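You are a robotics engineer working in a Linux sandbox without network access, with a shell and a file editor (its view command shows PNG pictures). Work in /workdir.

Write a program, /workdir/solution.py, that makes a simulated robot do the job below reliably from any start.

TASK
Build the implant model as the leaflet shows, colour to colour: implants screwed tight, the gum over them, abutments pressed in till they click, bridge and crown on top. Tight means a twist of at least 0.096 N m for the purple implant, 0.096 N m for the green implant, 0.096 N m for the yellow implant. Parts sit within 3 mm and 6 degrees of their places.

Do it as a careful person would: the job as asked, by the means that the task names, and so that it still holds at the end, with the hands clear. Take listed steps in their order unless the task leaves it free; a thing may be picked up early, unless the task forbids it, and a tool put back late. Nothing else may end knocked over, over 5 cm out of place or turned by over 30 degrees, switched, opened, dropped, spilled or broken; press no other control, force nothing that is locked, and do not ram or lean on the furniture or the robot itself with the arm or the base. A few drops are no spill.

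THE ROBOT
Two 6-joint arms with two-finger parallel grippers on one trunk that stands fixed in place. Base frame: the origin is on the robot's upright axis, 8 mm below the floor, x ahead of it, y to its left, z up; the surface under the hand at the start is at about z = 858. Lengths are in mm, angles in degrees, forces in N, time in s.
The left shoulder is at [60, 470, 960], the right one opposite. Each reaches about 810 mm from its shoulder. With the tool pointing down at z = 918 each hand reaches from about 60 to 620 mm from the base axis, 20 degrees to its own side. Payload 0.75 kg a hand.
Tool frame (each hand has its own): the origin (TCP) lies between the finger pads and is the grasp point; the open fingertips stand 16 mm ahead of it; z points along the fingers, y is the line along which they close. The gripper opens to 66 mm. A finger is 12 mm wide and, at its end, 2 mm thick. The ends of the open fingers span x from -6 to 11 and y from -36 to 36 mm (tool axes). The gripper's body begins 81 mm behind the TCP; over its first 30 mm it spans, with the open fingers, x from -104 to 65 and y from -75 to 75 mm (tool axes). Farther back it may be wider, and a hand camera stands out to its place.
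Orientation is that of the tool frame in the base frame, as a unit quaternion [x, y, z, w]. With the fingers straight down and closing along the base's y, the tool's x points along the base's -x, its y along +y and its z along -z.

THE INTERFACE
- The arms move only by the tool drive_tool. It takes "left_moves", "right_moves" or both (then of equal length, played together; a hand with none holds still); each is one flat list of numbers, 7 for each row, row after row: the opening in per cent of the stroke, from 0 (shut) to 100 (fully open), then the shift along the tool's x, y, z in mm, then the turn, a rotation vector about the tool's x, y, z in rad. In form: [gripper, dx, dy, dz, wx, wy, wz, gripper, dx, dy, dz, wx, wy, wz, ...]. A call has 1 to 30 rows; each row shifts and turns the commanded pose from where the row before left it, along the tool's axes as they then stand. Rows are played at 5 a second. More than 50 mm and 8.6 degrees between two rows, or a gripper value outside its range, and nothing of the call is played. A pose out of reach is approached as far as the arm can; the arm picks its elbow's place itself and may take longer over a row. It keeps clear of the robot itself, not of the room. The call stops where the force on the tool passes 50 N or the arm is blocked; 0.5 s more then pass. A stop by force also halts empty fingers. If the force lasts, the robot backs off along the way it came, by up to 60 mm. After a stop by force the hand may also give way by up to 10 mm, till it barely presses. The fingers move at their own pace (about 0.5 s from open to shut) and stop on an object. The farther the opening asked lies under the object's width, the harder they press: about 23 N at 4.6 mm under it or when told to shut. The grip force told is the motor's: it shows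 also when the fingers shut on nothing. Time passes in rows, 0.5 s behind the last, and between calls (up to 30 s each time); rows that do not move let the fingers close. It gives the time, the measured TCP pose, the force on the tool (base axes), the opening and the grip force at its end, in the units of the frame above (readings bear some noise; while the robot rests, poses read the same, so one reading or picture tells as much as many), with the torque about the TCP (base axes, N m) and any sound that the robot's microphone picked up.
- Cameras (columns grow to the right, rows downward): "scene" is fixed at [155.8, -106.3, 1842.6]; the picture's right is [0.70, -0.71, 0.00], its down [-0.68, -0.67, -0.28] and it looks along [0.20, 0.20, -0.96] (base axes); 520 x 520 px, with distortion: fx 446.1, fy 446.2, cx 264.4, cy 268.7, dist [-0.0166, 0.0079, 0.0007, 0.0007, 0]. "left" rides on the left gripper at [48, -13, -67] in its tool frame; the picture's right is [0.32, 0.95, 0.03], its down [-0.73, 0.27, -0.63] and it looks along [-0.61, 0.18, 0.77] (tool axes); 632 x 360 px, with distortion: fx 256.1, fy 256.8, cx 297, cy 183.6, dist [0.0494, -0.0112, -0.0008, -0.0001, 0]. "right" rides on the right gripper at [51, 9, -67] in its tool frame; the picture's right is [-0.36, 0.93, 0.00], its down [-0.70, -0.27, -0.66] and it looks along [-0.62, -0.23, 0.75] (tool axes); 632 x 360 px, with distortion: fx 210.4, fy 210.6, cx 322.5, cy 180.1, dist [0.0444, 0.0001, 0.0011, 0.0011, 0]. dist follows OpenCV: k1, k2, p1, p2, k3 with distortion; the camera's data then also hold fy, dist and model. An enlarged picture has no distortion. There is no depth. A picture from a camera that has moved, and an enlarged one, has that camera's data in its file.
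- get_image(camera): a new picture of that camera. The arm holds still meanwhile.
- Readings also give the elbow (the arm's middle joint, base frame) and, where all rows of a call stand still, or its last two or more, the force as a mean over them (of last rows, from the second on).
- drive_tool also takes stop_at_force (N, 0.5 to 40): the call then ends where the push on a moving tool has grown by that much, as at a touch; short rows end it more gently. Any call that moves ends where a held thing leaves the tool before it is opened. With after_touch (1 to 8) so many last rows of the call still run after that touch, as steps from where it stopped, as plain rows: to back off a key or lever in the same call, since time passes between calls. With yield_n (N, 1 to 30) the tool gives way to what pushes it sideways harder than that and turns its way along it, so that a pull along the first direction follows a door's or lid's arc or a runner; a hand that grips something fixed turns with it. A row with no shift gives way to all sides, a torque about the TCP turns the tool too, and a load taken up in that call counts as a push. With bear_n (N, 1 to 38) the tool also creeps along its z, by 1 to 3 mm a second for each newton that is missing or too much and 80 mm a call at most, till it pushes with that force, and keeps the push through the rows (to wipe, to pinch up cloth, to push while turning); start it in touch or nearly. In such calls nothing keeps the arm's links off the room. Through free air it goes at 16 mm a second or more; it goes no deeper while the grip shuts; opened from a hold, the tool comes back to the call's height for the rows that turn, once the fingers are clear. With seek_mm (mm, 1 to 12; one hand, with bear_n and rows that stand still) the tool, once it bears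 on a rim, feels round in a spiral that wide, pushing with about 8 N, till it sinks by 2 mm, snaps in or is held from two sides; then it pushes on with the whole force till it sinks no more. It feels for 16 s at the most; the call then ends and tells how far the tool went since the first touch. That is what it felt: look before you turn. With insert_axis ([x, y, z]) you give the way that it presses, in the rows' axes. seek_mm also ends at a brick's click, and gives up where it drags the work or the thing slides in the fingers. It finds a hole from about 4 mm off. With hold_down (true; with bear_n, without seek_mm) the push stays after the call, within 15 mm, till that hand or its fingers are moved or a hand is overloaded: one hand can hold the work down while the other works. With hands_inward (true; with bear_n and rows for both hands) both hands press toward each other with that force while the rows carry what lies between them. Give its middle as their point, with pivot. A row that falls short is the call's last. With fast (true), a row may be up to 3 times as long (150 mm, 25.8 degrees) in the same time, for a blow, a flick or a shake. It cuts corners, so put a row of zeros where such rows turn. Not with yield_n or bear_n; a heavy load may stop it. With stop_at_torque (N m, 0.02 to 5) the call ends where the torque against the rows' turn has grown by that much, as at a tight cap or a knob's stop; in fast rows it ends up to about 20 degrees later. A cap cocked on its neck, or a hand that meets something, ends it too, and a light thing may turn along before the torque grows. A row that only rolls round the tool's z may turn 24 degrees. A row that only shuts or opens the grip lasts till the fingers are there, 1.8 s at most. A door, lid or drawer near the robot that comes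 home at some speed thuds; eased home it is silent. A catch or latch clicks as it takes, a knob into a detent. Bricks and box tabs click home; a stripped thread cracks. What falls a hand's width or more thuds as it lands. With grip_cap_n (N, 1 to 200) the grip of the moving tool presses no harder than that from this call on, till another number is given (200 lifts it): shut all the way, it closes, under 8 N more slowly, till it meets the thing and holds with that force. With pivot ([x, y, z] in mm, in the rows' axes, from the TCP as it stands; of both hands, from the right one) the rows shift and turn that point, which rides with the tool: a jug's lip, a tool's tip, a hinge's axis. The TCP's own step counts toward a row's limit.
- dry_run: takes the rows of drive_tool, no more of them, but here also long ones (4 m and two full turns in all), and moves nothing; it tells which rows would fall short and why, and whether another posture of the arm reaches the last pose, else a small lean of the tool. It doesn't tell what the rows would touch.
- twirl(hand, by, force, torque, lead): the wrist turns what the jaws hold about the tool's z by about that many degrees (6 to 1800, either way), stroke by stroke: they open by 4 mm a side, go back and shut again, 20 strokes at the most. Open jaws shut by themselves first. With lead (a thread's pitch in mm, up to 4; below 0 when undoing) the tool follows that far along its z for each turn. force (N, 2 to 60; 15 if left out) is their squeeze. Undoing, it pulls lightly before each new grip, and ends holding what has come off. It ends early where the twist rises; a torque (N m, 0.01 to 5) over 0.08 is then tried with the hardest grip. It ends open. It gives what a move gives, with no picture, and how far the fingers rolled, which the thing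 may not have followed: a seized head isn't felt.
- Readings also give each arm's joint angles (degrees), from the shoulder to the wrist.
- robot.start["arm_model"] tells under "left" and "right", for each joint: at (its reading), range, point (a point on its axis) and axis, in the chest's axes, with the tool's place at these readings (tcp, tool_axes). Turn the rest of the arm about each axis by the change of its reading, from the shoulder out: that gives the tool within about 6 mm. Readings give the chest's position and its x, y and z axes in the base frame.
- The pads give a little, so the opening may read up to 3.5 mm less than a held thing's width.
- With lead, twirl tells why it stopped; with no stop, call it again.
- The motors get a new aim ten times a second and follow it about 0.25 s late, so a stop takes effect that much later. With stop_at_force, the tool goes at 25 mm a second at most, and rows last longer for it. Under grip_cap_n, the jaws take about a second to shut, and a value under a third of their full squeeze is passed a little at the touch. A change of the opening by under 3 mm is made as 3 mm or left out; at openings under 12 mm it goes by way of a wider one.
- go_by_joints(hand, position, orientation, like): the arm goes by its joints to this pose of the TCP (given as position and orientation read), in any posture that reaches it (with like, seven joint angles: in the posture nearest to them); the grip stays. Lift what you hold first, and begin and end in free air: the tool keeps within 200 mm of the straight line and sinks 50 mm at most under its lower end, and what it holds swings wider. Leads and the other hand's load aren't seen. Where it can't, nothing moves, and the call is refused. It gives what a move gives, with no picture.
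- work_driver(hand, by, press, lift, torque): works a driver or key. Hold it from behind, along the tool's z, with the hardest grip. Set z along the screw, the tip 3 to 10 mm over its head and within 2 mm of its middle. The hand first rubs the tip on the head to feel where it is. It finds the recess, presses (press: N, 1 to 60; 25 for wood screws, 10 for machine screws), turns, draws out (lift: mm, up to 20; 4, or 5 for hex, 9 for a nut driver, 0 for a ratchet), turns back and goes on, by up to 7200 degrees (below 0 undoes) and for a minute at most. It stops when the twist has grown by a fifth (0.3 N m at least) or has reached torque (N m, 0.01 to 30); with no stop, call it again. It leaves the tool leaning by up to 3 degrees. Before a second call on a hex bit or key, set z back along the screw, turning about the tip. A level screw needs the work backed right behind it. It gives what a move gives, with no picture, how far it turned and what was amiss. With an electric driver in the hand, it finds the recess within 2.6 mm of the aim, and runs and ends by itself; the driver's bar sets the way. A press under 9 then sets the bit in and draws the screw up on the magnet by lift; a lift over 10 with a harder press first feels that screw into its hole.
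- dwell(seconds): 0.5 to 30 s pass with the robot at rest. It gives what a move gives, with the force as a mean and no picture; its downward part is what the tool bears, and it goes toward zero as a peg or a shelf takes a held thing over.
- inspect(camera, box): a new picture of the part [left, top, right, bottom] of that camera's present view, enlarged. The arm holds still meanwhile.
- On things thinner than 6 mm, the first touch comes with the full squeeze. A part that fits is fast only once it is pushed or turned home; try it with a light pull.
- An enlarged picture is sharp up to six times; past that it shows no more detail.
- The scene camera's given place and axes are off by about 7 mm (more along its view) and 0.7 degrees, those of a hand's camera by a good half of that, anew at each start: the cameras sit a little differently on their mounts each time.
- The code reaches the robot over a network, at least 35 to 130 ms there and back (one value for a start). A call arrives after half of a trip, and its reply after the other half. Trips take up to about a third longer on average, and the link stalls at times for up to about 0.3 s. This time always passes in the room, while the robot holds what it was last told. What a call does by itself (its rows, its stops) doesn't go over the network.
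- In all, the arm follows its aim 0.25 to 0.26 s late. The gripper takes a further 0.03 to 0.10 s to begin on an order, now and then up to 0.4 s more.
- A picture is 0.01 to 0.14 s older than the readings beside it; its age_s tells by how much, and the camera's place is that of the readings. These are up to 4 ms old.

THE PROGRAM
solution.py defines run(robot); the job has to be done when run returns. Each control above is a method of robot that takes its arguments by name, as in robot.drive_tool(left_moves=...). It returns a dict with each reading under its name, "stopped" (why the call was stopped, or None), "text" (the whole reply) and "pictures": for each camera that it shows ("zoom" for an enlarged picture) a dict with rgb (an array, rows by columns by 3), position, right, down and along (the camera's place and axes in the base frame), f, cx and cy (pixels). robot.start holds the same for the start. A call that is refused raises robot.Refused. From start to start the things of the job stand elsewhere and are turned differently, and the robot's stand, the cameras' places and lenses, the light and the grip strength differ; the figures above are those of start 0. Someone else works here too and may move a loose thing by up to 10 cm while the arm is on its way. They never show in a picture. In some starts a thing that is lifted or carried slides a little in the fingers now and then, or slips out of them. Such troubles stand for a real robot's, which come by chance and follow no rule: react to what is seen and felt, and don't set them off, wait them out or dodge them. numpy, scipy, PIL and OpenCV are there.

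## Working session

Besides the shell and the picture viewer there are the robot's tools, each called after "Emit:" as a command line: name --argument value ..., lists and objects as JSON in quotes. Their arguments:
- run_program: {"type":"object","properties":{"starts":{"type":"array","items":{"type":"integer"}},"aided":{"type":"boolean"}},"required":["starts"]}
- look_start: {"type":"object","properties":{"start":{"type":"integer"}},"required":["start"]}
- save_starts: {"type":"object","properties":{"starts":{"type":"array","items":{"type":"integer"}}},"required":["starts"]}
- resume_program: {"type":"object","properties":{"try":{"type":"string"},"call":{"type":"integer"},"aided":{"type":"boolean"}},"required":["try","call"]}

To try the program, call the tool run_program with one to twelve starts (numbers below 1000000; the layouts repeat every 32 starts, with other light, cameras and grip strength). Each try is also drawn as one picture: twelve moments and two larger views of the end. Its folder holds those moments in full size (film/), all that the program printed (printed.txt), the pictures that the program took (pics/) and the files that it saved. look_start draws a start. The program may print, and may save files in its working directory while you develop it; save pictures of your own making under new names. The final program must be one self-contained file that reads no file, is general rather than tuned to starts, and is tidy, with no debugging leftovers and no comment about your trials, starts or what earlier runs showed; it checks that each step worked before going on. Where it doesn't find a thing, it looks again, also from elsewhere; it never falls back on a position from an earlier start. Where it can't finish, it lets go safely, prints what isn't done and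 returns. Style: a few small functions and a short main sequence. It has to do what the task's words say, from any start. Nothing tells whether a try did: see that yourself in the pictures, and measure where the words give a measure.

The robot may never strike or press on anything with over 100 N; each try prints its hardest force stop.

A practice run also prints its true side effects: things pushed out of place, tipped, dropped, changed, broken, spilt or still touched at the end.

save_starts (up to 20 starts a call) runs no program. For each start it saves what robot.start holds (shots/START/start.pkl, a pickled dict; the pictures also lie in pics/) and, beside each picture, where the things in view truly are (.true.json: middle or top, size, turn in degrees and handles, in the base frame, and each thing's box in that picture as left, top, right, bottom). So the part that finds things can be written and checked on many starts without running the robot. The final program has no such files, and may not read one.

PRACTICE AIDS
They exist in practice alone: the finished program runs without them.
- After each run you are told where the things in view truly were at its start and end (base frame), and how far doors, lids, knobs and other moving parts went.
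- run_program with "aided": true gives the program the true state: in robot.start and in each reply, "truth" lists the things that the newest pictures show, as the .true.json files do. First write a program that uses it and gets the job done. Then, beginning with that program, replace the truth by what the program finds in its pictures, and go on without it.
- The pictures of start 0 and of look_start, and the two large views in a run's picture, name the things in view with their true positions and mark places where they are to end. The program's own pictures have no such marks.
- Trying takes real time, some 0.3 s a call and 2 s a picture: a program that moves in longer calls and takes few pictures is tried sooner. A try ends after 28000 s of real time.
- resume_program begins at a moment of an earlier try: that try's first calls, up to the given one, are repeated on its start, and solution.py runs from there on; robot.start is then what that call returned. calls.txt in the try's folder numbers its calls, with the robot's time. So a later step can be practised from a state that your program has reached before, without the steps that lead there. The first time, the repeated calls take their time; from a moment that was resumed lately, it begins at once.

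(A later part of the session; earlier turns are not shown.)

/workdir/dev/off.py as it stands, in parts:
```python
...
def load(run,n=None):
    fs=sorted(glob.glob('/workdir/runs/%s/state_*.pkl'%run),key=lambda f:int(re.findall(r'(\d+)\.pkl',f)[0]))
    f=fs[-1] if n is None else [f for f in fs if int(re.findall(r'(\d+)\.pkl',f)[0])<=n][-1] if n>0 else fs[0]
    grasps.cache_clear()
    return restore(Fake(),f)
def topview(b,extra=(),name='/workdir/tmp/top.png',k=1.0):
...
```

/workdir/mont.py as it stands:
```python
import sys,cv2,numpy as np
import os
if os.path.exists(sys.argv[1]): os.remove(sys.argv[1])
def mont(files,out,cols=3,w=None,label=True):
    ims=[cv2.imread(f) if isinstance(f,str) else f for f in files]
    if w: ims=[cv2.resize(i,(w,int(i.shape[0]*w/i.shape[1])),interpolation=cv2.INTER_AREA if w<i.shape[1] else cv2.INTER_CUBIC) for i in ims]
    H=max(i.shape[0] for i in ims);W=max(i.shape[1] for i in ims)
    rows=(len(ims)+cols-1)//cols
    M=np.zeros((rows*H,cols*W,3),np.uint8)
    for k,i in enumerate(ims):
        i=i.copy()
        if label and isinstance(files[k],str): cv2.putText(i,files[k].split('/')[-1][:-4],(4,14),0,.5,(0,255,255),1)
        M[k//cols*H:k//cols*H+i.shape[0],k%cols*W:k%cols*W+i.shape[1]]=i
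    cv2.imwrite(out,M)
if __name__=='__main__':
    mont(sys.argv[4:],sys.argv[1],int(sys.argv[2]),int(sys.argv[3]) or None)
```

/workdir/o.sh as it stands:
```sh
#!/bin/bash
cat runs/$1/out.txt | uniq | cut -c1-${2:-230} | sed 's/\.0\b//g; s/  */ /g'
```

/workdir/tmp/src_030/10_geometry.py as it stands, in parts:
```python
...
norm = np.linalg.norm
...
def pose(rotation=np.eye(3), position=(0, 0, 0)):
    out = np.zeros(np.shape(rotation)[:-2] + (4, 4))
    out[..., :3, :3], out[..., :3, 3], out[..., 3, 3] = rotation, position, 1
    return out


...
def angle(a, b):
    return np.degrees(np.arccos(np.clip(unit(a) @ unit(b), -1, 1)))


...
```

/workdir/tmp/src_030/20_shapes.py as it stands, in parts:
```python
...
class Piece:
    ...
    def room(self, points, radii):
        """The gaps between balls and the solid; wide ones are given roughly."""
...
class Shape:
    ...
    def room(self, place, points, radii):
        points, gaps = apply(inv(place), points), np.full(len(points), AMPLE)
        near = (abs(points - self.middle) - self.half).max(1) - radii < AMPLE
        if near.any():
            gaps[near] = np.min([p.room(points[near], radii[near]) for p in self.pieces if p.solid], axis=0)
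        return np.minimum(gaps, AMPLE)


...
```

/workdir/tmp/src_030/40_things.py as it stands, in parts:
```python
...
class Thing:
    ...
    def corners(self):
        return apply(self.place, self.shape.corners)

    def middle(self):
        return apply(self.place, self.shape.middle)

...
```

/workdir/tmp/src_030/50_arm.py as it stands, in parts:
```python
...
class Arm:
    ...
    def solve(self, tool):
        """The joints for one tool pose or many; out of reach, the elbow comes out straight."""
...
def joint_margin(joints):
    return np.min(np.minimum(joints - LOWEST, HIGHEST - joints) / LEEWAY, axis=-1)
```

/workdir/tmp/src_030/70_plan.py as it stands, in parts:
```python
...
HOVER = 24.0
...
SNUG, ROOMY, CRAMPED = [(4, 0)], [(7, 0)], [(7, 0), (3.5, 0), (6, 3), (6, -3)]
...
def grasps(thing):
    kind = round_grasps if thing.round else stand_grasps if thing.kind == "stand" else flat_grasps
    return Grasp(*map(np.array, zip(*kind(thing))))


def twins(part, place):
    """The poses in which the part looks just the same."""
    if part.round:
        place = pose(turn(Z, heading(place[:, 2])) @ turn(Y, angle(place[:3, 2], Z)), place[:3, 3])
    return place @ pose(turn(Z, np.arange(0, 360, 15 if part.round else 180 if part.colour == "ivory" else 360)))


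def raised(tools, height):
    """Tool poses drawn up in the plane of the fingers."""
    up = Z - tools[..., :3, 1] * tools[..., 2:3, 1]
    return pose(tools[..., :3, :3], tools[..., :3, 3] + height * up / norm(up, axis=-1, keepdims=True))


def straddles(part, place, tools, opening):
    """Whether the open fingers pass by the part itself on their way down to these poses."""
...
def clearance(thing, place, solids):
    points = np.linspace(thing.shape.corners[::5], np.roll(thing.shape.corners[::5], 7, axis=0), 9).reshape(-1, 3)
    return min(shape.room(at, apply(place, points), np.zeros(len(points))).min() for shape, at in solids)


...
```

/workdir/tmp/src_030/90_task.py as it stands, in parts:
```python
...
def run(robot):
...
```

```bash
cd /workdir; cat src/70_plan.py src/80_handle.py
```

```text
# ---------------------------------------------------------------- choosing grasps

HOVER = 24.0
Grasp = collections.namedtuple("Grasp", "tool width merit")
Reach = collections.namedtuple("Reach", "score arm tool opening width place")
SNUG, ROOMY, CRAMPED = [(4, 0)], [(7, 0)], [(7, 0), (3.5, 0), (6, 3), (6, -3)]


def grasp(point, facing, lean, roll, depth):
    """The tool's pose on a part: the pads close on a point, `depth` mm ahead of the TCP."""
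    return pose(turn(Z, facing) @ turn(X, roll) @ turn(Y, 180 + lean), point) @ pose(position=(-3.3, 0, -depth))


def round_grasps(part):
    """Across the part, best with its lower end towards the camera, or end to end.

    Each seat: height, radius, the leans from the axis, depths and merit."""
    shank = 7 + COLOURS.index(part.colour)
    seats, blind = {"implant": ([(37, 12, 0, 180, (6, 9), 0), (40, 12, 0, 60, (10.5,), -3),
                                 (19, shank, 75, 180, (8, 11), -3), (9, shank, 60, 180, (10,), -5)], 1),
                    "abutment": ([(22.5, 7, 0, 90, (9.5, 11), 0), (10.5, 11, 0, 180, (8, 11), -3)], 3)}[part.kind]
    for height, radius, least, most, depths, merit in seats:
        for lean, depth in itertools.product(np.arange(-172.5, 181, 7.5), depths):
            if least <= abs(lean) <= most:
                yield Grasp(grasp(height * part.scale * Z, 0, lean, 0, depth), 2 * radius * part.scale,
                            merit - .6 * (depth - depths[0]) - blind * (35 < lean < 95))
    for facing, depth in itertools.product((0, 180), (9, 12)):
        tool = pose(turn(X, 90), part.shape.middle) @ grasp(0 * Z, facing, 0, 0, depth)
        yield Grasp(tool, 2 * part.shape.half[2], -8)


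def flat_grasps(part):
    """Each seat: place along the part, facing and merit."""
    seats, height, width, depth = {"gum": ([(15, 0, 0), (40, 0, -2), (-42, 0, -2)], 8, 48, 10),
                                   "bridge": ([(0, 0, 0), (42, 0, -4), (-42, 0, -4)], 16, 38, 6),
                                   "crown": ([(0, 0, 0), (0, 90, -3)], 16, 37.5, 6)}[part.kind]
    leans = range(-170, 181, 10) if part.kind == "crown" else range(-50, 51, 10)
    for (x, facing, merit), flip, lean, roll in itertools.product(seats, (0, 180), leans, (0, -12, 12)):
        yield Grasp(grasp(np.array([x, 0, height]) * part.scale, facing + flip, lean, roll, depth),
                    width * part.scale, merit - abs(roll) / 2 - (min(abs(lean), 60) / 40) ** 2)


def stand_grasps(stand):
    half = stand.shape.half
    for face, x, flip, lean in itertools.product(range(4), (0, -40, 40), (0, 180), (0, -20, 20, -40, 40)):
        width, height = half[[2, 1] if face % 2 else [1, 2]]
        tool = pose(turn(X, 90 * face), stand.shape.middle) @ grasp([x, 0, height - 7], flip, lean, 0, 8)
        yield Grasp(tool, 2 * width, -abs(x) / 20)


@functools.lru_cache(None)
def grasps(thing):
    kind = round_grasps if thing.round else stand_grasps if thing.kind == "stand" else flat_grasps
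    return Grasp(*map(np.array, zip(*kind(thing))))


def twins(part, place):
    """The poses in which the part looks just the same."""
    if part.round:
        place = pose(turn(Z, heading(place[:, 2])) @ turn(Y, angle(place[:3, 2], Z)), place[:3, 3])
    return place @ pose(turn(Z, np.arange(0, 360, 15 if part.round else 180 if part.colour == "ivory" else 360)))


def raised(tools, height):
    """Tool poses drawn up in the plane of the fingers."""
    up = Z - tools[..., :3, 1] * tools[..., 2:3, 1]
    return pose(tools[..., :3, :3], tools[..., :3, 3] + height * up / norm(up, axis=-1, keepdims=True))


def straddles(part, place, tools, opening):
    """Whether the open fingers pass by the part itself on their way down to these poses."""
    tips = hand_balls(opening)[hand_balls(opening)[:, 2] > -15]
    tools = np.array([raised(tools, height) for height in (0, 5, 10, 16)])
    points = tips[:, :3] @ tools[..., :3, :3].swapaxes(-1, -2) + tools[..., None, :3, 3]
    gaps = part.shape.room(place, points.reshape(-1, 3), np.resize(tips[:, 3], points.size // 3))
    return gaps.reshape(points.shape[:3]).min(axis=(0, 2)) > 1.5


def rate(bench, arm, part, place, tools, opening):
    """Scores tool poses at a part by their room, reach and lean; those that can't be had get minus infinity."""
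    postures = np.array([arm.solve(raised(tools, height)) for height in (0, 9, HOVER)])
    margins, scores = joint_margin(postures).min(0), np.full(len(tools), -np.inf)
    some = np.flatnonzero(margins > 0)
    some = some[straddles(part, place, tools[some], opening)]
    if len(some):
        room = bench.room(arm, postures[:, some].reshape(-1, 6), opening, [part])
        gaps, floor = np.reshape(room, (2, 3, -1)).min(1)
        floor += np.clip(bench.table - apply(place, part.shape.corners)[:, 2].min(), 0, 4)
        lean = np.degrees(np.arccos(-tools[some, 2, 2].clip(-1)))
        score = 4 * np.log(gaps.clip(.1, 8) / 8) + floor.clip(None, 0) + (margins[some].clip(0, 10) - 10) / 4
        score -= (lean / 50) ** 2 + 6 * abs(tools[some, 2, 1])
        score += 2 * (apart(tools[some], part.favourite) < 14) - 4 * sum(apart(tools[some], t) < 20 for t in part.missed)
        scores[some] = np.where((gaps > 1.2) & (floor > -1.5), score, -np.inf)
    return scores


def reaches(bench, arm, part, place, spreads, only=None, roll=.6):
    """For each grasp of the part at that place, the best way for the arm to have it, if there is one.

    spreads: the gaps that the open fingers may leave on each side, with a sideways shift."""
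    holds, found = grasps(part), {}
    which = np.arange(len(holds.tool)) if only is None else np.array(list(only), int)
    tools = (twins(part, place)[:, None] @ holds.tool[which]).reshape(-1, 4, 4)
    which = np.resize(which, len(tools))
    keep = (tools[:, 2, 2] < -.05) & (abs(tools[:, 2, 1]) < roll)
    for (side, shift), width in itertools.product(spreads, set(holds.width[which[keep]])):
        some, opening = keep & (holds.width[which] == width), min(width + 2 * side, WIDEST)
        poses = tools[some] @ pose(position=shift * Y)
        scores = rate(bench, arm, part, place, poses, opening) - abs(shift) / 2 - abs(side - spreads[0][0]) / 2
        for k, tool, score in zip(which[some], poses, scores + holds.merit[which[some]]):
            if score > (found[k].score if k in found else -np.inf):
                found[k] = Reach(score, arm, tool, opening, width, place)
    return found


def carry_to(bench, arm, place, spreads):
    """The way to have the held part at a place without changing the grasp, if there is one."""
    like = apart(twins(arm.held, arm.held.place)[:, None] @ grasps(arm.held).tool, arm.tool).min(0).argmin()
    return reaches(bench, arm, arm.held, place, spreads, [like], .3).get(like)


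def best_pair(takes, puts):
    """The best (score, take, put) that share a grasp."""
    pairs = [(takes[k].score + puts[k].score, takes[k], puts[k]) for k in takes.keys() & puts.keys()]
    return max(pairs, key=lambda pair: pair[0], default=(-np.inf, None, None))


def clearance(thing, place, solids):
    points = np.linspace(thing.shape.corners[::5], np.roll(thing.shape.corners[::5], 7, axis=0), 9).reshape(-1, 3)
    return min(shape.room(at, apply(place, points), np.zeros(len(points))).min() for shape, at in solids)


def lies_on(thing, base):
    offset = (apply(inv(base.place), thing.middle()) - base.shape.middle) / base.shape.half
    return max(abs(offset[:2])) < 1 and offset[2] > .2


def free_places(bench, part):
    """Resting poses on the table, clear of everything, in random order."""
    random, solids = np.random.default_rng(0), bench.solids(part, *bench.arms)
    spots = bench.jaw.place[:3, 3] + random.uniform([-100, -330, 15], [170, 400, 15], (900, 3))
    sizes = np.full(len(spots), part.shape.half[1] + 12)
    gaps = np.min([shape.room(place, spots, sizes) for shape, place in solids], axis=0)
    spots = spots[(gaps > 15) & (bench.top.room(spots, 0 * sizes) < -25)]
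    spots = spots[np.argsort(norm(spots - bench.jaw.place[:3, 3], axis=1) * random.uniform(.2, 1, len(spots)))]
    rests = [turn(X, 90), turn(Y, 90)] if part.kind == "crown" and part.place[2, 2] < -.7 else part.attitudes[:1] * 3
    for spot, rest in itertools.product(spots, rests):
        place = part.resting(turn(Z, random.uniform(0, 360)) @ rest, spot, bench.table)
        if clearance(part, place, solids) > 14:
            yield place


def plan_move(bench, part, goal, direct=True):
    """A take and a put: straight to the goal, or else to a place on the table from which the goal can be reached."""
    takes = {arm: reaches(bench, arm, part, part.place, CRAMPED) for arm in bench.arms}
    puts = {arm: reaches(bench, arm, part, goal, SNUG, roll=.1) for arm in bench.arms}
    best = max((best_pair(takes[arm], puts[arm] if direct else {}) for arm in bench.arms), key=lambda pair: pair[0])
    for count, place in enumerate(itertools.islice(free_places(bench, part), 400)):
        if best[0] > -8 - count / 20 or not any(takes.values()):
            break
        there = {arm: reaches(bench, arm, part, place, ROOMY, {*takes[arm], *puts[arm]}, .24) for arm in bench.arms}
        onward = max(-50 - abs(place[1, 3]) / 20, *(best_pair(there[arm], puts[arm])[0] for arm in bench.arms))
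        for arm in bench.arms:
            score, take, put = best_pair(takes[arm], there[arm])
            best = max(best, (score / 2 + onward - 3, take, put), key=lambda pair: pair[0])
    return best[1:]


def plan_aside(bench, thing, part):
    """A take and a put that move a thing a little away from a part; a stand stays near where it first was."""
    solids, home, places = bench.solids(thing, part, *bench.arms), bench.homes[thing], []
    now = clearance(part, part.place, [(thing.shape, thing.place)])
    for way, far, spin in itertools.product(range(0, 360, 30), (15, 25, 35), (0, -12, 12)):
        place = moved(thing.place, np.r_[turn(Z, way)[:, 0] * far, 0, 0, spin])
        middle, turned = apply(place, thing.shape.middle), 90 - abs(90 - angle(place[:3, 0], home[:3, 0]))
        strays = thing.kind == "stand" and (norm(middle - apply(home, thing.shape.middle)) > 37 or turned > 15)
        gain = clearance(part, part.place, [(thing.shape, place)]) - now
        if gain > 7 and not strays and bench.top.room(middle[None], np.zeros(1)) < -5:
            places.append((gain + 3 * min(clearance(thing, place, solids), 5) - far / 10 - abs(spin) / 6, place))
    takes = {arm: reaches(bench, arm, thing, thing.place, CRAMPED) for arm in bench.arms}
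    pairs = [(worth, best_pair(takes[arm], reaches(bench, arm, thing, place, SNUG, takes[arm])))
             for worth, place in sorted(places, key=lambda p: -p[0])[:15] for arm in bench.arms]
    return max(pairs, key=lambda p: p[0] + p[1][0] / 2, default=(0, [None] * 3))[1][1:]


# ---------------------------------------------------------------- handling


def refit(thing, view, slack, axes=np.eye(3)):
    """Fits a thing from where it is thought to be, or else from where its colours are."""
    found = thing.fit(thing.place, view, slack, 4, axes)
    if found[1] > .8:
        return found
    start = thing.fit(overlay(thing.shape, thing.place, view, 15)[0], view, slack, 8, axes)[0]
    other = thing.fit(start, view, slack, 4, axes)
    return other if other[1] > found[1] + .1 else found


def visible(bench, arm, joints, thing):
    """How many points of a thing's outline the hand's camera would see from a posture."""
    tool = arm.tool_at(joints)
    hand = [(hand_shape(round(arm.width)), tool)] + ([(arm.held.shape, tool @ arm.grasp)] if arm.held else [])
    view = View(arm.camera.whole, tool @ arm.camera.mount, 1).behind(hand + bench.solids(thing, arm, arm.held))
    return len(outline(thing.shape, thing.place, view)[0])


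def glimpse(bench, arm, thing):
    """Measures a thing anew with the hand's camera; tells whether it was about where it was thought to be."""
    view = arm.camera.look(thing.corners(), 10).behind(bench.solids(thing))
    found = refit(thing, view, [5, 5, 3, 10, 10, 10] if thing.round else [5, 5, 3, .5, .5, 5])
    if found[1] < .7 and thing.odd:
        anew = recognise(bench, thing, view, thing.middle(), heading(thing.place[:, 0]))
        found = max(found, anew, key=lambda f: f[1])
    if found[1] > .55:
        bench.found(thing, found[0])
    return found[1] > .55


def visit(bench, arm, thing, near):
    """Measures a thing from a posture with a good view, close to a given one; tells whether it was seen."""
    tool = arm.tool_at(near)
    beside = np.array([arm.solve(shifted(tool, side * tool[:3, 1])) for side in range(-75, 76, 25)])
    postures = [near, *free(bench, arm, beside, 10), *viewpoints(bench, arm, thing.middle(), (150, 240))[:40]]
    postures.sort(key=lambda joints: norm((joints - near) * SWEEP) - min(visible(bench, arm, joints, thing), 140))
    return any(travel(bench, arm, joints) and glimpse(bench, arm, thing) for joints in postures[:15:5])


def hover(bench, arm, posture):
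    """Measures the jaw's place anew and takes the arm to a posture that depends on it."""
    return visit(bench, arm, bench.jaw, posture()) and travel(bench, arm, posture())


def check_hold(bench, arm):
    """Tells whether the part is still in the hand, and measures how it sits between the pads."""
    part = arm.held
    if part and part.kind != "stand":
        view = arm.camera.look(part.corners(), 10).behind(bench.solids(part))
        place, score = refit(part, view, [2, .5, 2, 1.5, 6, 1.5], arm.tool[:3, :3])
        if score > .45:
            part.place, arm.grasp = place, inv(arm.tool) @ place
    return part is not None


def descend(arm, tool, height, tolerance):
    """Lines the hand up over a pose, then sinks on to it; tells whether nothing was in the way."""
    above = raised(tool, height)
    if abs(tool[2, 1]) < .1:
        above = arm.tool_at(arm.dipped(arm.solve(tool), -height))
    arm.settle(above, [tolerance, tolerance, 4, 2, 2, 2])
    arm.follow([arm.joints + arm.solve(tool) - arm.solve(above)], .15)
    if arm.tool[2, 3] - tool[2, 3] < 10:
        arm.settle(tool, [1.5, 1.5, 1.2, 3, 3, 3], tries=5)
    return arm.tool[2, 3] - tool[2, 3] < 4


def take_up(bench, part, take):
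    arm, arm.opening = take.arm, take.opening
    park(bench, bench.other(arm))
    if travel(bench, arm, arm.solve(raised(take.tool, HOVER))) and descend(arm, take.tool, HOVER, 1.0):
        arm.grip(0)
        if abs(arm.width - take.width + 1.5) < 4.5:
            arm.held, arm.grasp = part, inv(arm.tool) @ part.place
            arm.grasp[1, 3] -= apply(arm.grasp, part.shape.middle)[1]
            arm.rise(10 if part.kind == "stand" else 40)
            return check_hold(bench, arm)
        arm.grip(arm.width + 6)
    part.missed.append(take.tool)
    arm.dip(-40, .3)
    return False


def let_go(arm, opening, height=40):
    arm.held = None
    arm.grip(opening)
    arm.dip(-height, .3)


def fetch(bench, part, plan):
    """Takes a part in hand, planning anew after each close look; returns where it is to be put."""
    take, put = plan()
    for looks in range(4):
        arm = take.arm if take else bench.nearest_arm(part.middle())
        park(bench, bench.other(arm))
        if take:
            arm.opening, part.favourite = take.opening, take.tool
            if not travel(bench, arm, arm.solve(raised(take.tool, HOVER + 14))):
                part.missed.append(take.tool)
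        if not (take and glimpse(bench, arm, part) or visit(bench, arm, part, arm.joints) or sweep(bench, part)):
            break
        take, put = plan()
        if take is None:
            break
        if take.arm is arm and apart(take.tool, part.favourite) < 16 + 8 * looks:
            return put if take_up(bench, part, take) else None
    return None


def tool_for(part, grasp, place, like):
    """The tool pose, nearest to a given one, that brings a part in that grasp to a place."""
    held = like @ grasp
    if part.round:
        return pose(swing(held[:3, 2], place[:3, 2]) @ held[:3, :3], place[:3, 3]) @ inv(grasp)
    return min(twins(part, place), key=lambda twin: apart(twin, held)) @ inv(grasp)


def set_down(bench, put):
    """Lowers the held part on to the table and lets go."""
    arm, part = put.arm, put.arm.held
    tool = tool_for(part, arm.grasp, put.place, put.tool)
    if travel(bench, arm, arm.dipped(arm.solve(tool), -15)) and check_hold(bench, arm):
        arm.dip(part.corners()[:, 2].min() - bench.table + 3)
        let_go(arm, put.opening)


def put_away(bench):
    """Lays whatever is still in a hand on a free spot of the table."""
    for arm in bench.arms:
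        for place in free_places(bench, arm.held) if arm.held else ():
            if put := carry_to(bench, arm, place, ROOMY):
                set_down(bench, put)
            if not arm.held:
                break


def shift_by_plan(bench, thing, plan):
    if put := fetch(bench, thing, plan):
        set_down(bench, put)
    return put is not None


def make_room(bench, part):
    """Moves the nearest thing that hems a part in a little away from it; tells whether there was one to move."""
    gaps = {thing: clearance(part, part.place, [(thing.shape, thing.place)]) for thing in bench.loose(part)}
    return any(shift_by_plan(bench, thing, lambda: plan_aside(bench, thing, part))
               for thing in sorted(gaps, key=gaps.get) if gaps[thing] < 16 and not lies_on(part, thing))
```

```bash
cd /workdir; cat src/90_task.py; cat exp/all.py; cat dev/off.py
```

```text
# ---------------------------------------------------------------- the steps of the job

PITCH, THREAD = 4, 10.5
STIFF, TIGHT = .12, .3  # N m at the wrist's motor, of which about .05 is its own friction
ENTRY = {"implant": 0, "gum": HEAD_HEIGHT, "abutment": HEAD_HEIGHT, "bridge": 35, "crown": 35}
SEATED = {"implant": THREAD - SHANK_LENGTH, "gum": 0, "abutment": HEAD_HEIGHT - PIN_LENGTH, "bridge": 17, "crown": 17}
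INSIDE = {"implant": 8, "gum": 10, "abutment": 4.5, "bridge": 14, "crown": 14}
PRESS_AT = {"gum": (5, 0, 15), "abutment": (0, 0, 30), "bridge": (0, 0, 26), "crown": (0, 0, 26)}


def goal_of(bench, part):
    return bench.seat(part, max(SEATED[part.kind], -14))


def height(bench, part):
    """How far the part is above its seat."""
    return (inv(bench.seat(part, SEATED[part.kind])) @ part.place)[2, 3]


def unclicked(bench):
    """How many of the mounted abutments were not heard to click in, or were heard to pop out again."""
    mounted = sum(part.kind == "abutment" and part.level is not None for part in bench.things.values())
    return mounted - sum(arm.clicks for arm in bench.arms)


def press(bench, arm, part):
    """Pushes the held part down, an abutment till it clicks; tells whether it has found its way in."""
    clicks, snaps = arm.clicks, part.kind == "abutment"
    for force in range(0, 45 if snaps else 6, 3):
        if not arm.held or arm.clicks > clicks or not snaps and height(bench, part) < 1:
            break
        if force > 6 and height(bench, part) > INSIDE[part.kind]:
            break
        arm.push(3, part.middle())
    return arm.held and (arm.clicks > clicks or height(bench, part) < INSIDE[part.kind])


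def fingertip_posture(bench, part, point):
    """The arm and its most upright posture that set the shut fingertips on a point of a part."""
    for lean, arm, facing in itertools.product(range(0, 61, 10), bench.arms, (0, 90, -90, 45, -45)):
        tool = pose(turn(Z, heading(point - arm.shoulder)) @ turn(Y, 180 - lean) @ turn(Z, facing), point)
        joints = arm.solve(tool @ pose(position=(3 * np.sign(tool[2, 0].round(1)) - 4, 0, -16)))
        if joint_margin(joints) > 3 and bench.room(arm, joints[None], 0, [part, bench.jaw, *bench.arms])[0] > 4:
            return arm, joints
    raise Trouble(f"the {part.name} is out of reach for pressing")


def press_on(bench, part, most, along=0):
    """Presses on a part in its place with the shut fingertips, till a click or up to a force."""
    point = apply(goal_of(bench, part), (PRESS_AT[part.kind] + along * X) * part.scale)
    arm, joints = fingertip_posture(bench, part, point)
    park(bench, bench.other(arm))
    arm.opening, clicks = 0, arm.clicks
    if travel(bench, arm, arm.dipped(joints, -30)):
        arm.settle(arm.tool_at(arm.dipped(joints, -20)), [.7, .7, 3, 3, 3, 5], 16 * Z)
        arm.dip(20)
        for _ in range(0, most, 3):
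            if arm.clicks == clicks and apply(arm.tool, 16 * Z)[2] > point[2] - 6:
                arm.push(3, point)
        arm.ease()
        arm.dip(-30)


def sits(bench, arm, part):
    """Whether the part, now let go, is seen level on its seat."""
    view = arm.camera.look(part.corners(), 10).behind(bench.solids(part))
    place, score = refit(part, view, [1, 1, 2, 2, 2, 4])
    part.place = place if score > .4 else part.place
    off = min((gap(twin, part.place) for twin in twins(part, bench.seat(part, SEATED[part.kind]))), key=norm)
    return np.all(abs(off) < [5, 5, 5, 4, 4, 4]) and off[2] < 2


def insert(bench, part, put):
    """Lowers the held part on to its place and lets go once it is in; tells whether it is."""
    arm = put.arm

    def above(clearance, aside=(0, 0, 0)):
        tool = tool_for(part, arm.grasp, bench.seat(part, ENTRY[part.kind] - 3), put.tool)
        return arm.dipped(arm.solve(shifted(tool, aside)), -3 - clearance)

    for aside in (0 * X, 0 * X, *turn(Z, [0, 180, 90, 270, 45, 225, 135, 315]) @ (1.6 * X)):
        if not (hover(bench, arm, lambda: above(32)) and check_hold(bench, arm) and arm.follow([above(5)], .3)):
            break
        arm.settle(arm.tool_at(above(5, aside)), [.5, .5, 2, 1.2, 1.2, 4 if part.round else .5], arm.grasp[:3, 3])
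        inside = arm.held and arm.dip(height(bench, part)) and press(bench, arm, part)
        arm.ease()
        if inside:
            let_go(arm, put.opening)
            return True
        arm.follow([above(12)], .2)
    return False


def on_head(arm, part, lean, rolls):
    """Postures that hold an implant's head, the hand leaning and rolled round the implant by these angles."""
    facings = pose(turn(Z, heading(part.middle() - arm.shoulder) - np.asarray(rolls)), part.place[:3, 3])
    return arm.solve(facings @ grasp(40 * part.scale * Z, 0, -lean, 0, 10.5))


def longest_stroke(bench, part):
    """The arm, its lean and the first and last angle of the longest free stroke round an implant."""
    found, rolls = [], np.arange(-160, 161, 4)
    for arm, lean in itertools.product(bench.arms, range(0, 46, 5)):
        postures = on_head(arm, part, lean, rolls)
        barred = rolls[(joint_margin(postures) < 0) | (bench.room(arm, postures, 34, [part, *bench.arms])[0] < 1)]
        first, last = max(barred[barred <= 0], default=-164) + 4, min(barred[barred >= 0], default=164) - 4
        if last - first > 30:
            found.append((last - first - 2 * lean, arm, lean, first, last))
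    if not found:
        raise Trouble(f"the {part.name} is out of reach for turning")
    return max(found, key=lambda stroke: stroke[0])[1:]


def twist(arm):
    return -np.dot(arm.reply[f"{arm.name}_moment"], arm.tool[:3, 2])


def stroke(bench, arm, part, lean, roll, last):
    """Turns the gripped implant on, bearing down so that the jaw stays put, in small steps near the end.

    Returns how sure it is to be tight: 2 for a hard stop, 1 for a stiff stretch, on which the pads may slip."""
    stiff = []
    while roll < last and len(stiff) < 9:
        near = part.level < 2 - SHANK_LENGTH
        step = min(48 if not near else 6 if not stiff else 2 if stiff[-1] < TIGHT else .7, last - roll)
        bench.fix(part, max(part.level - PITCH * step / 360, -SHANK_LENGTH))
        if not arm.follow(on_head(arm, part, lean, np.linspace(roll, roll + step, 7)[1:]), .8, 5):
            break
        if arm.width < 24 * part.scale - 4:
            break
        roll, stiff = roll + step, stiff + [twist(arm)] if near and twist(arm) > STIFF else []
        if stiff and (min(stiff[-2:]) > TIGHT or stiff[-1] > 1.3 * TIGHT):
            return 2
    return int(len(stiff) > 4 and max(stiff) > (STIFF + TIGHT) / 2)


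def tighten(bench, part):
    """Screws an implant in, stroke by stroke, until it is felt tight in more than one grip."""
    arm, lean, first, last = longest_stroke(bench, part)
    park(bench, bench.other(arm))
    arm.opening, sure, before = 34, 0, bench.jaw.place
    for _ in range(1500 // (last - first) + 4):
        start = max(first, -20) if sure else first
        if not hover(bench, arm, lambda: arm.dipped(on_head(arm, part, lean, start), -HOVER)):
            break
        jaw_turned, before = gap(bench.jaw.place, before)[5] > 4, bench.jaw.place
        if sure and jaw_turned:
            return True
        descend(arm, arm.tool_at(on_head(arm, part, lean, start)), HOVER, 1.2)
        gripped = arm.grip(0) and abs(arm.width - 24 * part.scale + 1) < 2.2
        felt = gripped and stroke(bench, arm, part, lean, start, last)
        sure = felt and sure + felt
        arm.ease()
        let_go(arm, 34, HOVER)
        if sure > 2 or not gripped:
            break
    return sure > 2


def screw_in(bench, part):
    """Tells whether the implant got tight, or else that it isn't in its hole after all."""
    for attempt in range(4):
        if tighten(bench, part):
            return True
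        if attempt and part.level == SEATED[part.kind]:
            return False
        refresh(bench, bench.jaw)
    raise Trouble(f"the {part.name} did not get tight")


def secure(bench, arm, part):
    """Finishes a part that has been put in its place; tells whether it is tight, clicked in or right down."""
    if part.round:
        bench.fix(part, SEATED[part.kind])
        if unclicked(bench) > 0:
            press_on(bench, part, 48)
        done = screw_in(bench, part) if part.kind == "implant" else unclicked(bench) <= 0
        part.level = None
        return done
    if sits(bench, arm, part):
        return True
    viewpoint = arm.joints
    press_on(bench, part, 15)
    part.place, arm.opening = shifted(part.place, -height(bench, part) * Z), WIDEST
    park(bench, bench.other(arm))
    return travel(bench, arm, viewpoint) and sits(bench, arm, part)


def clear_way(bench, part, eager):
    """Moves what lies on the part or on the jaw, or stands too near for a good grasp; tells whether it did."""
    for other in bench.loose(part):
        if other.kind in SEATED and (lies_on(other, part) or lies_on(other, bench.jaw)):
            if shift_by_plan(bench, other, lambda: plan_move(bench, other, goal_of(bench, other), direct=False)):
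                return True
    take = plan_move(bench, part, goal_of(bench, part))[0]
    return (eager or take is None or take.score < -7.5) and make_room(bench, part)


def mount(bench, part):
    """Gets a part on to its place from wherever it lies, by way of the table if it needs another grasp."""
    for attempt in range(16):
        refresh(bench, part)
        goal = goal_of(bench, part)
        put = not clear_way(bench, part, attempt > 5) and fetch(bench, part, lambda: plan_move(bench, part, goal))
        if put and put.place is not goal:
            set_down(bench, put)
        elif put and insert(bench, part, put) and secure(bench, put.arm, part):
            return bench.fix(part, -SHANK_LENGTH if part.kind == "implant" else SEATED[part.kind])
        put_away(bench)
    raise Trouble(f"the {part.name} would not go on its place")


def click_again(bench, teeth):
    """Presses on the teeth, over their abutments, if one of these has popped out meanwhile."""
    for along in (-42, 42, -42, 42) if teeth.kind == "bridge" else (0, 0):
        if unclicked(bench) > 0:
            press_on(bench, teeth, 48, along)
    if unclicked(bench) > 0:
        print(f"An abutment under the {teeth.name} has not clicked in again.")


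def run(robot):
    bench = Bench(robot)
    steps = [f"{c} implant" for c in COLOURS] + ["gum"] + [f"{c} abutment" for c in COLOURS] + ["bridge", "crown"]
    try:
        prepare(bench)
        while steps:
            part = bench.things[steps[0]]
            mount(bench, part)
            if part.colour == "ivory":
                click_again(bench, part)
            steps.pop(0)
    except (Trouble, robot.Refused) as trouble:
        print(f"Stopped: {trouble}. Not done: {', '.join(steps)}.")
    with contextlib.suppress(Trouble, robot.Refused):
        put_away(bench)
        park(bench)

def quiet(name,good=True):
    def f(*a,o=globals()[name],**k):
        r=o(*a,**k)
        if bool(r)!=good: print('%s[%d %.0fs] %s%s ->'%(' '*DEPTH[0],SPY.n,SPY.clock,name,short(a)),r)
        return r
    globals()[name]=f
for n in ('glimpse','travel','check_hold','descend','take_up','visit'): quiet(n)
trace('longest_stroke','sweep','press','sits','plan_aside','press_on');after('sits',lambda b,a,p:print('   sits',short(inv(b.seat(p,0))@p.place)));quiet('search')
_short=short
def short(v):
    if isinstance(v,Reach): return '<%.1f %s %s t%.0f o%.0f w%.0f>'%(v.score,v.arm.name,v.tool[:3,3].round(),180-angle(v.tool[:3,2],Z),v.opening,v.width)
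    return _short(v)
_pm=plan_move
def plan_move(b,p,g,**k):
    t=time.time();r=_pm(b,p,g,**k)
    if sys._getframe(1).f_code.co_name=='clear_way' and r[0] and r[0].score>-7.5: return r
    print('  [%d] plan'%SPY.n,short(p.place),short(r),'GOAL' if r[1] and r[1].place is g else 'stage','%.1fs'%(time.time()-t));return r
trace('tighten','insert','set_down','mount',enter=True)
after('press',lambda b,a,p:st(a,'pressed'))
after('check_hold',lambda b,a:print('   [%d] grasp'%SPY.n,short(a.grasp),a.width))
TW={};_tw=twist
after('twist',lambda a:TW.update({SPY.n:round(100*_tw(a))}))
_stroke=stroke
def stroke(b,a,p,*x):
    r=_stroke(b,a,p,*x)
    if r or max(TW.values(),default=0)>15: print('   tw',*list(TW.values())[-14:],'->',r,'level %.1f'%p.level,'z %.0f'%(apply(inv(p.place),apply(a.tool,[3.3,0,10.5]))[2]/p.scale),'w',a.width,'jaw',b.jaw.place[:2,3],'%.1f'%heading(b.jaw.place[:,0]))
    TW.clear();return r
after('refresh',lambda b,p:(compare(b,[p.name]),snapshot(b)))
after('prepare',lambda b:(print('scale',b.jaw.scale),compare(b)))
_refit=refit
def refit(t,v,slack,axes=np.eye(3)):
    start=t.place;r=_refit(t,v,slack,axes);who=sys._getframe(1).f_code.co_name
    if who!='glimpse' and r[1]<.7: print('   [%d] low score'%SPY.n,who,round(r[1],2))
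    if t.colour=='ivory' or r[1]<.8:
        pickle.dump(dict(name=t.name,scale=t.scale,who=who,rgb=np.float16(v.rgb),camera=v.camera,f=v.f,centre=v.centre,start=start,slack=slack,axes=axes,result=r,
          blockers=[([(p.corners,p.colour,p.sign) for p in s.pieces],pl) for s,pl in v.blockers]),open('fits/%04d_%s.pkl'%(SPY.n,t.kind),'wb'))
    return r
def verdict(b):
    overview(b);T=SPY.T;j=T.get('jawbone model')
    if not j: return
    s=j['size'][0]/210;R=turn(Z,j['yaw']);bad=[]
    for n,t in b.things.items():
        if t.kind not in SEATED: continue
        r=T.get(TRUE.get(n,n))
        if not r: bad.append(n+' unseen');continue
        x={"gum": 0, "bridge": 21, "crown": -63}.get(t.kind, HOLE_X.get(t.colour));z=57+dict(implant=-8,gum=7.5,abutment=20,bridge=33.5,crown=33.5)[t.kind]-28.5
        e=(np.array(r['centre'])-j['centre'])@R-s*np.array([x,0,z]);print('  V',n,e,r['tilt'],wrap(r['yaw']-j['yaw']))
        if norm(e)>2.5 or r['tilt']>3: bad.append(n)
    print('VERDICT',bad or 'OK',unclicked(b));print('VERDICT',len(bad) or 'OK',unclicked(b),file=sys.__stdout__)
_run=run;_Bench=Bench;RESUME=None
def run(robot):
    robot=begin(robot)
    class Bn(_Bench):
        def __new__(c,r):
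            global B;globals()['Bench']=_Bench;B=restore(r,RESUME) if RESUME else _Bench(r);return B
    globals()['Bench']=Bn
    if RESUME:
        m=mount
        globals().update(prepare=lambda b:0,mount=lambda b,p:p.level is None and m(b,p))
    try: _run(robot)
    except Exception: print(traceback.format_exc())
    verdict(B);print('real',time.time()-robot.t0)
"offline: restore a snapshot.  usage: from off import *; b=load('024_start7',79)"
import glob,re
src=open('/workdir/dev/core.py').read()+open('/workdir/dev/hooks.py').read()
exec(src,globals())
Thing.fit=_fit
class Fake: T={}
def load(run,n=None):
    fs=sorted(glob.glob('/workdir/runs/%s/state_*.pkl'%run),key=lambda f:int(re.findall(r'(\d+)\.pkl',f)[0]))
    f=fs[-1] if n is None else [f for f in fs if int(re.findall(r'(\d+)\.pkl',f)[0])<=n][-1] if n>0 else fs[0]
    grasps.cache_clear()
    return restore(Fake(),f)
def topview(b,extra=(),name='/workdir/tmp/top.png',k=1.0):
    im=np.full((int(560*k),int(1200*k),3),255,np.uint8)
    P=lambda p:np.int32(np.c_[(650-p[:,1])*k,(780-p[:,0])*k])
    C=dict(yellow=(0,200,230),purple=(200,0,160),green=(0,160,0),pink=(150,150,255),wood=(80,140,190),ivory=(190,190,190),dark=(40,40,40),bone=(170,210,220),paper=(230,230,230))
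    cv2.polylines(im,[cv2.convexHull(P(b.top.corners))],True,(255,200,200))
    for t in b.things.values():
        if t.place is not None:
            for p in sorted(t.shape.pieces,key=lambda p:p.middle[2]):
                h=cv2.convexHull(P(apply(t.place,p.corners)))
                if p.colour in C: cv2.fillConvexPoly(im,h,C[p.colour])
                cv2.polylines(im,[h],True,(0,0,0))
    for p in P(np.reshape(extra,(-1,3))): cv2.circle(im,tuple(map(int,p)),2,(0,0,255),-1)
    cv2.imwrite(name,im)
```

```bash
cd /workdir; ls runs/030_start21 runs/030_start21/film | head -60; ./o.sh 030_start21 200 | tail -32 | head -14; ls runs/030_start3/fits | tail -12
```

```text
runs/030_start21:
calls.txt
film
film.png
fits
moves.txt
out.txt
pics
printed.txt
solution.py
state_116.pkl
state_180.pkl
state_203.pkl
state_220.pkl
state_246.pkl
state_416.pkl
state_568.pkl
state_711.pkl
state_736.pkl
state_757.pkl
state_789.pkl
state_821.pkl
state_854.pkl

runs/030_start21/film:
00_0s.png
01_43s.png
02_96s.png
03_148s.png
04_244s.png
05_363s.png
06_573s.png
07_796s.png
08_980s.png
09_1149s.png
10_1415s.png
11_1620s.png
 <867 drive_tool> stopped in row 11 (left hand): the held thing left the tool; the commanded pose is now the measured one 
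 [868 1545s] travel(left [ -45.8 44.5 44.1 -36.7 69.7 -114.6]) -> False
 [871 1552s] check_hold(left) -> False
 [871] grasp [24.5 -0.5 46.1] t139.4/1 h179.6 0
 insert -> False
 [877 1557s] search(bridge scene ()) -> False
 [879 1563s] search(bridge right ()) -> False
 [881 1566s] search(bridge right ()) -> False
 [883 1568s] search(bridge right ()) -> False
 [885 1570s] search(bridge right ()) -> False
 [888 1573s] search(bridge right ()) -> False
 [894 1581s] search(bridge right ()) -> False
 [899 1590s] search(bridge right ()) -> False
 [905 1593s] search(bridge right ()) -> False
0711_abutment.pkl
0711_yellow_abutment.jpg
0713_abutment.pkl
0713_yellow_abutment.jpg
0715_yellow_abutment.jpg
0721_yellow_abutment.jpg
0723_yellow_abutment.jpg
0730_abutment.pkl
0730_yellow_abutment.jpg
0732_abutment.pkl
0732_yellow_abutment.jpg
0734_yellow_abutment.jpg
```

```bash
cd /workdir; ./o.sh 030_start3 220 | grep -n -A28 "mount(yellow abutment" | head -50; ls runs/030_start3/*.png runs/030_start3/pics | tail -5
```

```text
86:[579 944s] mount(yellow abutment)
87- = yellow abutment [459.1 -72.5 868.1] t102.6/79 h-109.8
88-SNAPSHOT 584
89- [584] plan [459.1 -72.5 868.1] t102.6/79 h-109.8 (<-11.5 left [468. -44. 871.] t35 o25 w13> <-1.4 left [427. 253. 870.] t35 o27 w13>) stage 3.6s
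90- [584] plan [459.1 -72.5 868.1] t102.6/79 h-109.8 (<-11.5 left [468. -44. 871.] t35 o25 w13> <-1.4 left [427. 253. 870.] t35 o27 w13>) stage 3.2s
91- [586] plan [458.9 -74.4 867.6] t103/79 h-112.6 (None None) stage 1.9s
92- = yellow abutment [458.9 -74.4 867.6] t103/79 h-112.6
93-SNAPSHOT 591
94- [591] plan [458.9 -74.4 867.6] t103/79 h-112.6 (None None) stage 1.8s
95- [593 977s] glimpse(right yellow abutment) -> False
96- [595 979s] glimpse(right yellow abutment) -> False
97- [597] plan [458.3 -75. 866. ] t102.4/79 h-114.7 (None None) stage 1.9s
98- = yellow abutment [459.2 -72.5 868.1] t102.5/80 h-96 | err [ 1.2 3.7 -6.3] true [455, -66, 863] 103 -52
99-SNAPSHOT 603
100- [603] plan [459.2 -72.5 868.1] t102.5/80 h-96 (<-9.4 left [467. -44. 871.] t35 o25 w13> <-1.4 left [427. 253. 870.] t35 o27 w13>) stage 2.9s
101- [603] plan [459.2 -72.5 868.1] t102.5/80 h-96 (<-9.4 left [467. -44. 871.] t35 o25 w13> <-1.4 left [427. 253. 870.] t35 o27 w13>) stage 3.0s
102- [605] plan [459. -74.2 867.5] t102.9/79 h-106.6 (None None) stage 2.0s
103- = yellow abutment [459. -74.2 867.5] t102.9/79 h-106.6 | err [ 1.1 2. -6.9] true [455, -66, 863] 103 -52
104-SNAPSHOT 610
105- [610] plan [459. -74.2 867.5] t102.9/79 h-106.6 (None None) stage 1.7s
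106- [610] plan [459. -74.2 867.5] t102.9/79 h-106.6 (None None) stage 1.8s
107- [612 1016s] glimpse(right yellow abutment) -> False
108- [614 1018s] glimpse(right yellow abutment) -> False
109- [616] plan [459.5 -74.4 866.1] t102.1/80 h-105.2 (None None) stage 1.9s
110- = yellow abutment [459.2 -72.4 868.1] t102.6/79 h-113.2 | err [ 1.2 3.8 -6.3] true [455, -66, 863] 103 -52
111-SNAPSHOT 622
112- [622] plan [459.2 -72.4 868.1] t102.6/79 h-113.2 (None None) stage 2.0s
113- [622] plan [459.2 -72.4 868.1] t102.6/79 h-113.2 (None None) stage 1.8s
114- [624 1036s] glimpse(right yellow abutment) -> False
795_zoom.png
796_zoom.json
796_zoom.png
797_zoom.json
797_zoom.png
```

```bash
cd /workdir; python mont.py tmp/m.png 3 520 runs/030_start3/fits/0734_yellow_abutment.jpg runs/030_start3/fits/0723_yellow_abutment.jpg runs/030_start3/film/11_*.png runs/030_start21/film/11_1620s.png runs/030_start21/film/10_1415s.png; ./o.sh 030_start21 200 | grep -A12 "mount(bridge"; ls runs/030_start21/pics | tail -8
```

```text
[849 1488s] mount(bridge)
 = bridge [534.7 179.6 850.8] t0.6/6 h65.6 | err [-2.8 0.1 -6.9] true [538, 179, 866] 0 65
SNAPSHOT 854
 [854] plan [534.7 179.6 850.8] t0.6/6 h65.6 (<-5.8 left [555. 223. 869.] t40 o51 w37> <-6.6 left [416. -58. 942.] t40 o45 w37>) GOAL 10.3s
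 [856] plan [537. 181.5 849.6] t0.5/-4 h65.7 (<-5.4 left [557. 225. 868.] t40 o51 w37> <-6.6 left [416. -58. 942.] t40 o45 w37>) GOAL 9.2s
 [866] grasp [24.5 -0.5 46.1] t139.4/1 h179.6 36.4
 [866 1540s] insert(bridge <-6.6 left [416. -58. 942.] t40 o45 w37>)
 <867 drive_tool> stopped in row 11 (left hand): the held thing left the tool; the commanded pose is now the measured one 
 [868 1545s] travel(left [ -45.8 44.5 44.1 -36.7 69.7 -114.6]) -> False
 [871 1552s] check_hold(left) -> False
 [871] grasp [24.5 -0.5 46.1] t139.4/1 h179.6 0
 insert -> False
 [877 1557s] search(bridge scene ()) -> False
977_zoom.json
977_zoom.png
980_zoom.json
980_zoom.png
981_zoom.json
981_zoom.png
982_zoom.json
982_zoom.png
```

View /workdir/tmp/m.png

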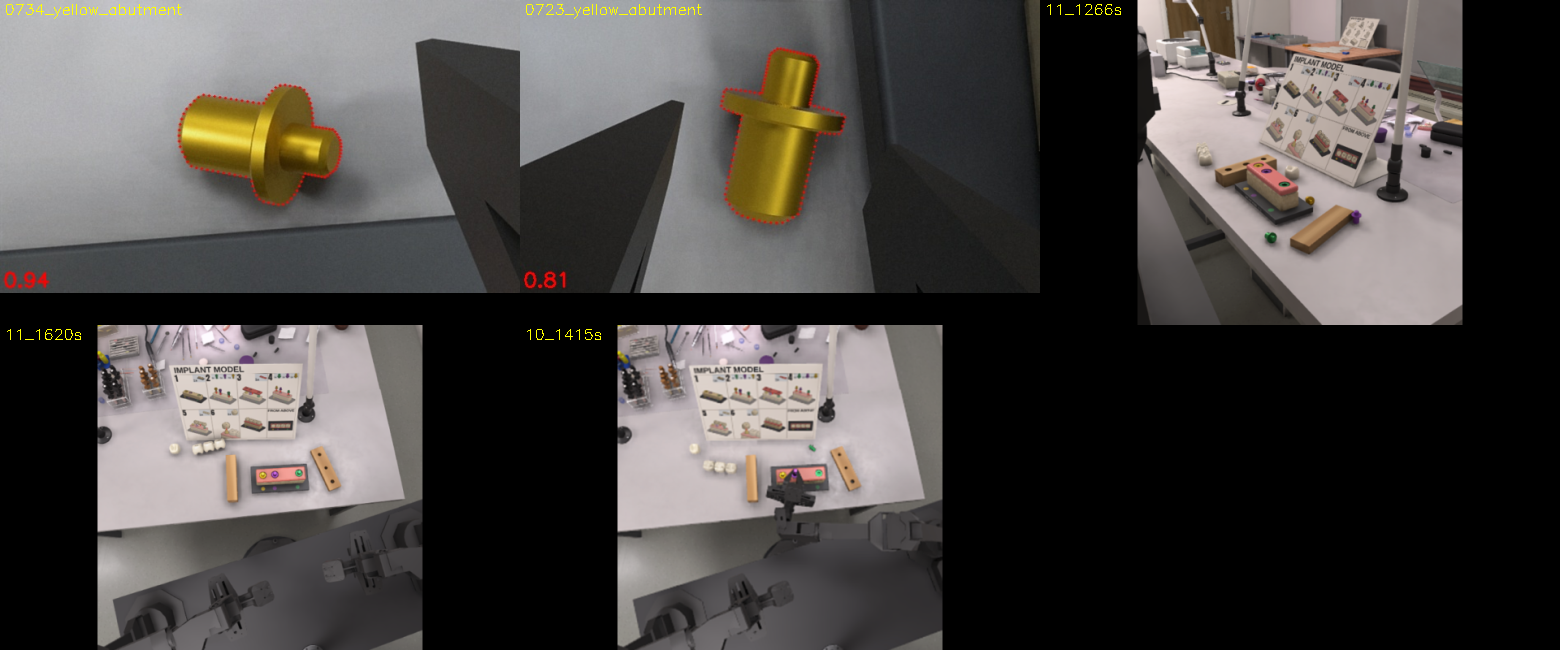

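```bash
cd /workdir
cd dev; python - <<'EOF'
from off import *
b=load('030_start3',591)
p=b.things['yellow abutment'];print(p.middle(), clearance(p,p.place,[(b.jaw.shape,b.jaw.place)]), b.table, p.corners()[:,2].min())
H=grasps(p)
for arm in b.arms:
    print(arm.name, norm((p.middle()-arm.shoulder)[:2]))
    rows=[]
    for k in range(len(H.tool)):
        tools=twins(p,p.place)@H.tool[k]
        tools=tools[(tools[:,2,2]<-.05)&(abs(tools[:,2,1])<.6)]
        if not len(tools): continue
        for side,shift in CRAMPED:
            op=H.width[k]+2*side; T=tools@pose(position=shift*Y)
            post=np.array([arm.solve(raised(T,h)) for h in (0,9,HOVER)])
            m=joint_margin(post).min(0); ok=m>-12
            if not ok.any(): continue
            g,f=np.reshape(b.room(arm,post[:,ok].reshape(-1,6),op,[p]),(2,3,-1)).min(1)
            s=straddles(p,p.place,T[ok],op)
            for i in range(ok.sum()): rows.append((k,H.width[k],side,shift,m[ok][i],g[i],f[i],s[i],180-angle(T[ok][i,:3,2],Z),np.degrees(np.arcsin(T[ok][i,2,1]))))
    R=np.array(rows)
    R=R[(R[:,6]>-2.5)]
    for w in set(R[:,1].round()):
        Q=R[(R[:,1].round()==w)&(R[:,4]>0)];print(Q[np.argsort(-Q[:,5])[:4]].round(1))
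        Q=R[(R[:,1].round()==w)];print('any',Q[np.argsort(-Q[:,5])[:2]].round(1))
topview(b)
EOF
```

```text
[461.5 -61.  864.5] 4.965727396538114 855.6373810394006 855.0918148100759
left 665.7355952357035
[[113.   20.5   6.    3.    2.6  -5.3   2.3   1.   43.    0. ]
 [113.   20.5   3.5   0.    3.6  -6.4   2.3   1.   43.    0. ]
 [113.   20.5   7.    0.    3.6  -6.4   2.3   1.   43.    0. ]
 [113.   20.5   6.   -3.    4.6  -7.5   2.3   1.   43.    0. ]]
any [[115.   20.5   6.    3.   -9.2  -1.6   2.5   1.   35.5   0. ]
 [ 79.   20.5   6.   -3.   -3.6  -1.8   3.3   1.   35.5   0. ]]
[[149.   28.    6.    3.   10.6 -15.4  -0.5   1.   32.5  13. ]
 [149.   28.    7.    0.   11.2 -15.8  -1.4   1.   32.5  13. ]
 [149.   28.    3.5   0.   11.2 -16.6  -0.6   1.   32.5  13. ]
 [149.   28.    6.   -3.   11.8 -16.7  -1.8   1.   32.5  13. ]]
any [[149.   28.    6.    3.   -5.2  -3.1   0.1   1.   19.8  13. ]
 [149.   28.    7.    0.   -3.2  -3.2  -0.8   1.   19.8  13. ]]
[[ 7.  13.1  6.  -3.   0.4  1.   0.8  0.  35.5  0. ]
 [ 7.  13.1  3.5  0.   1.7 -0.1  0.8  0.  35.5  0. ]
 [ 7.  13.1  7.   0.   1.7 -0.1  0.8  1.  35.5  0. ]
 [ 6.  13.1  6.  -3.   0.3 -0.3 -0.4  0.  35.5  0. ]]
any [[ 5.  13.1  3.5  0.  -9.9  3.5  1.   1.  28.   0. ]
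 [ 4.  13.1  3.5  0.  -9.9  3.2 -0.4  0.  28.   0. ]]
right 573.1128208172627
[[129.   20.5   3.5   0.    3.4  -0.5  -2.4   1.   32.5 -29.2]
 [129.   20.5   6.   -3.    3.9  -1.5  -2.1   1.   32.5 -29.2]
 [127.   20.5   6.    3.    4.   -1.6  -0.6   1.   17.1 -14.6]
 [129.   20.5   6.    3.   11.2  -1.7  -1.    1.   21.9 -14.6]]
any [[127.   20.5   3.5   0.   -9.9  -0.4  -2.1   1.   30.  -29.2]
 [129.   20.5   3.5   0.    3.4  -0.5  -2.4   1.   32.5 -29.2]]
[[149.   28.    6.    3.    9.7 -15.4  -0.5   1.   32.5  13. ]
 [149.   28.    7.    0.    9.  -15.8  -1.4   1.   32.5  13. ]
 [149.   28.    3.5   0.    9.  -16.6  -0.6   1.   32.5  13. ]
 [149.   28.    6.   -3.    8.2 -16.7  -1.8   1.   32.5  13. ]]
any [[149.   28.    6.    3.   -1.7  -3.1   0.1   1.   19.8  13. ]
 [149.   28.    7.    0.   -3.5  -3.2  -0.8   1.   19.8  13. ]]
[]
any [[  1.   13.1   6.   -3.   -8.5  -4.2  -0.9   1.   19.8 -14.6]
 [ 49.   13.1   6.    3.   -2.2  -4.3  -1.2   1.   19.8  14.6]]
```

```bash
cd /workdir; grep -l "left the tool" runs/*/out.txt | while read f; do echo $f $(grep -B12 "left the tool" $f | grep -oE "(insert|set_down|mount)\([a-z ]+" | tail -1); done; python - <<'EOF'
import glob,re
fs=sorted(glob.glob('/workdir/runs/030_start21/pics/*.png'),key=lambda f:int(re.findall(r'(\d+)_\w+\.png',f)[0]))
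print([f.split('/')[-1][:-9] for f in fs[-36:]])
import subprocess
subprocess.run(['python','mont.py','tmp/m.png','6','260',*fs[-33:-3]])
EOF
```

```text
runs/015_start10/out.txt
runs/024_start13/out.txt mount(gum
runs/024_start4/out.txt mount(yellow implant
runs/024_start8/out.txt insert(purple implant
runs/027_start4/out.txt
runs/028_start5/out.txt insert(purple implant
runs/029_start5/out.txt
runs/030_start21/out.txt insert(bridge
['912', '914', '924', '928', '932', '933', '934', '935', '937', '939', '941', '944', '946', '947', '950', '951', '952', '953', '956', '957', '958', '960', '961', '962', '963', '964', '968', '969', '971', '972', '974', '975', '977', '980', '981', '982']
```

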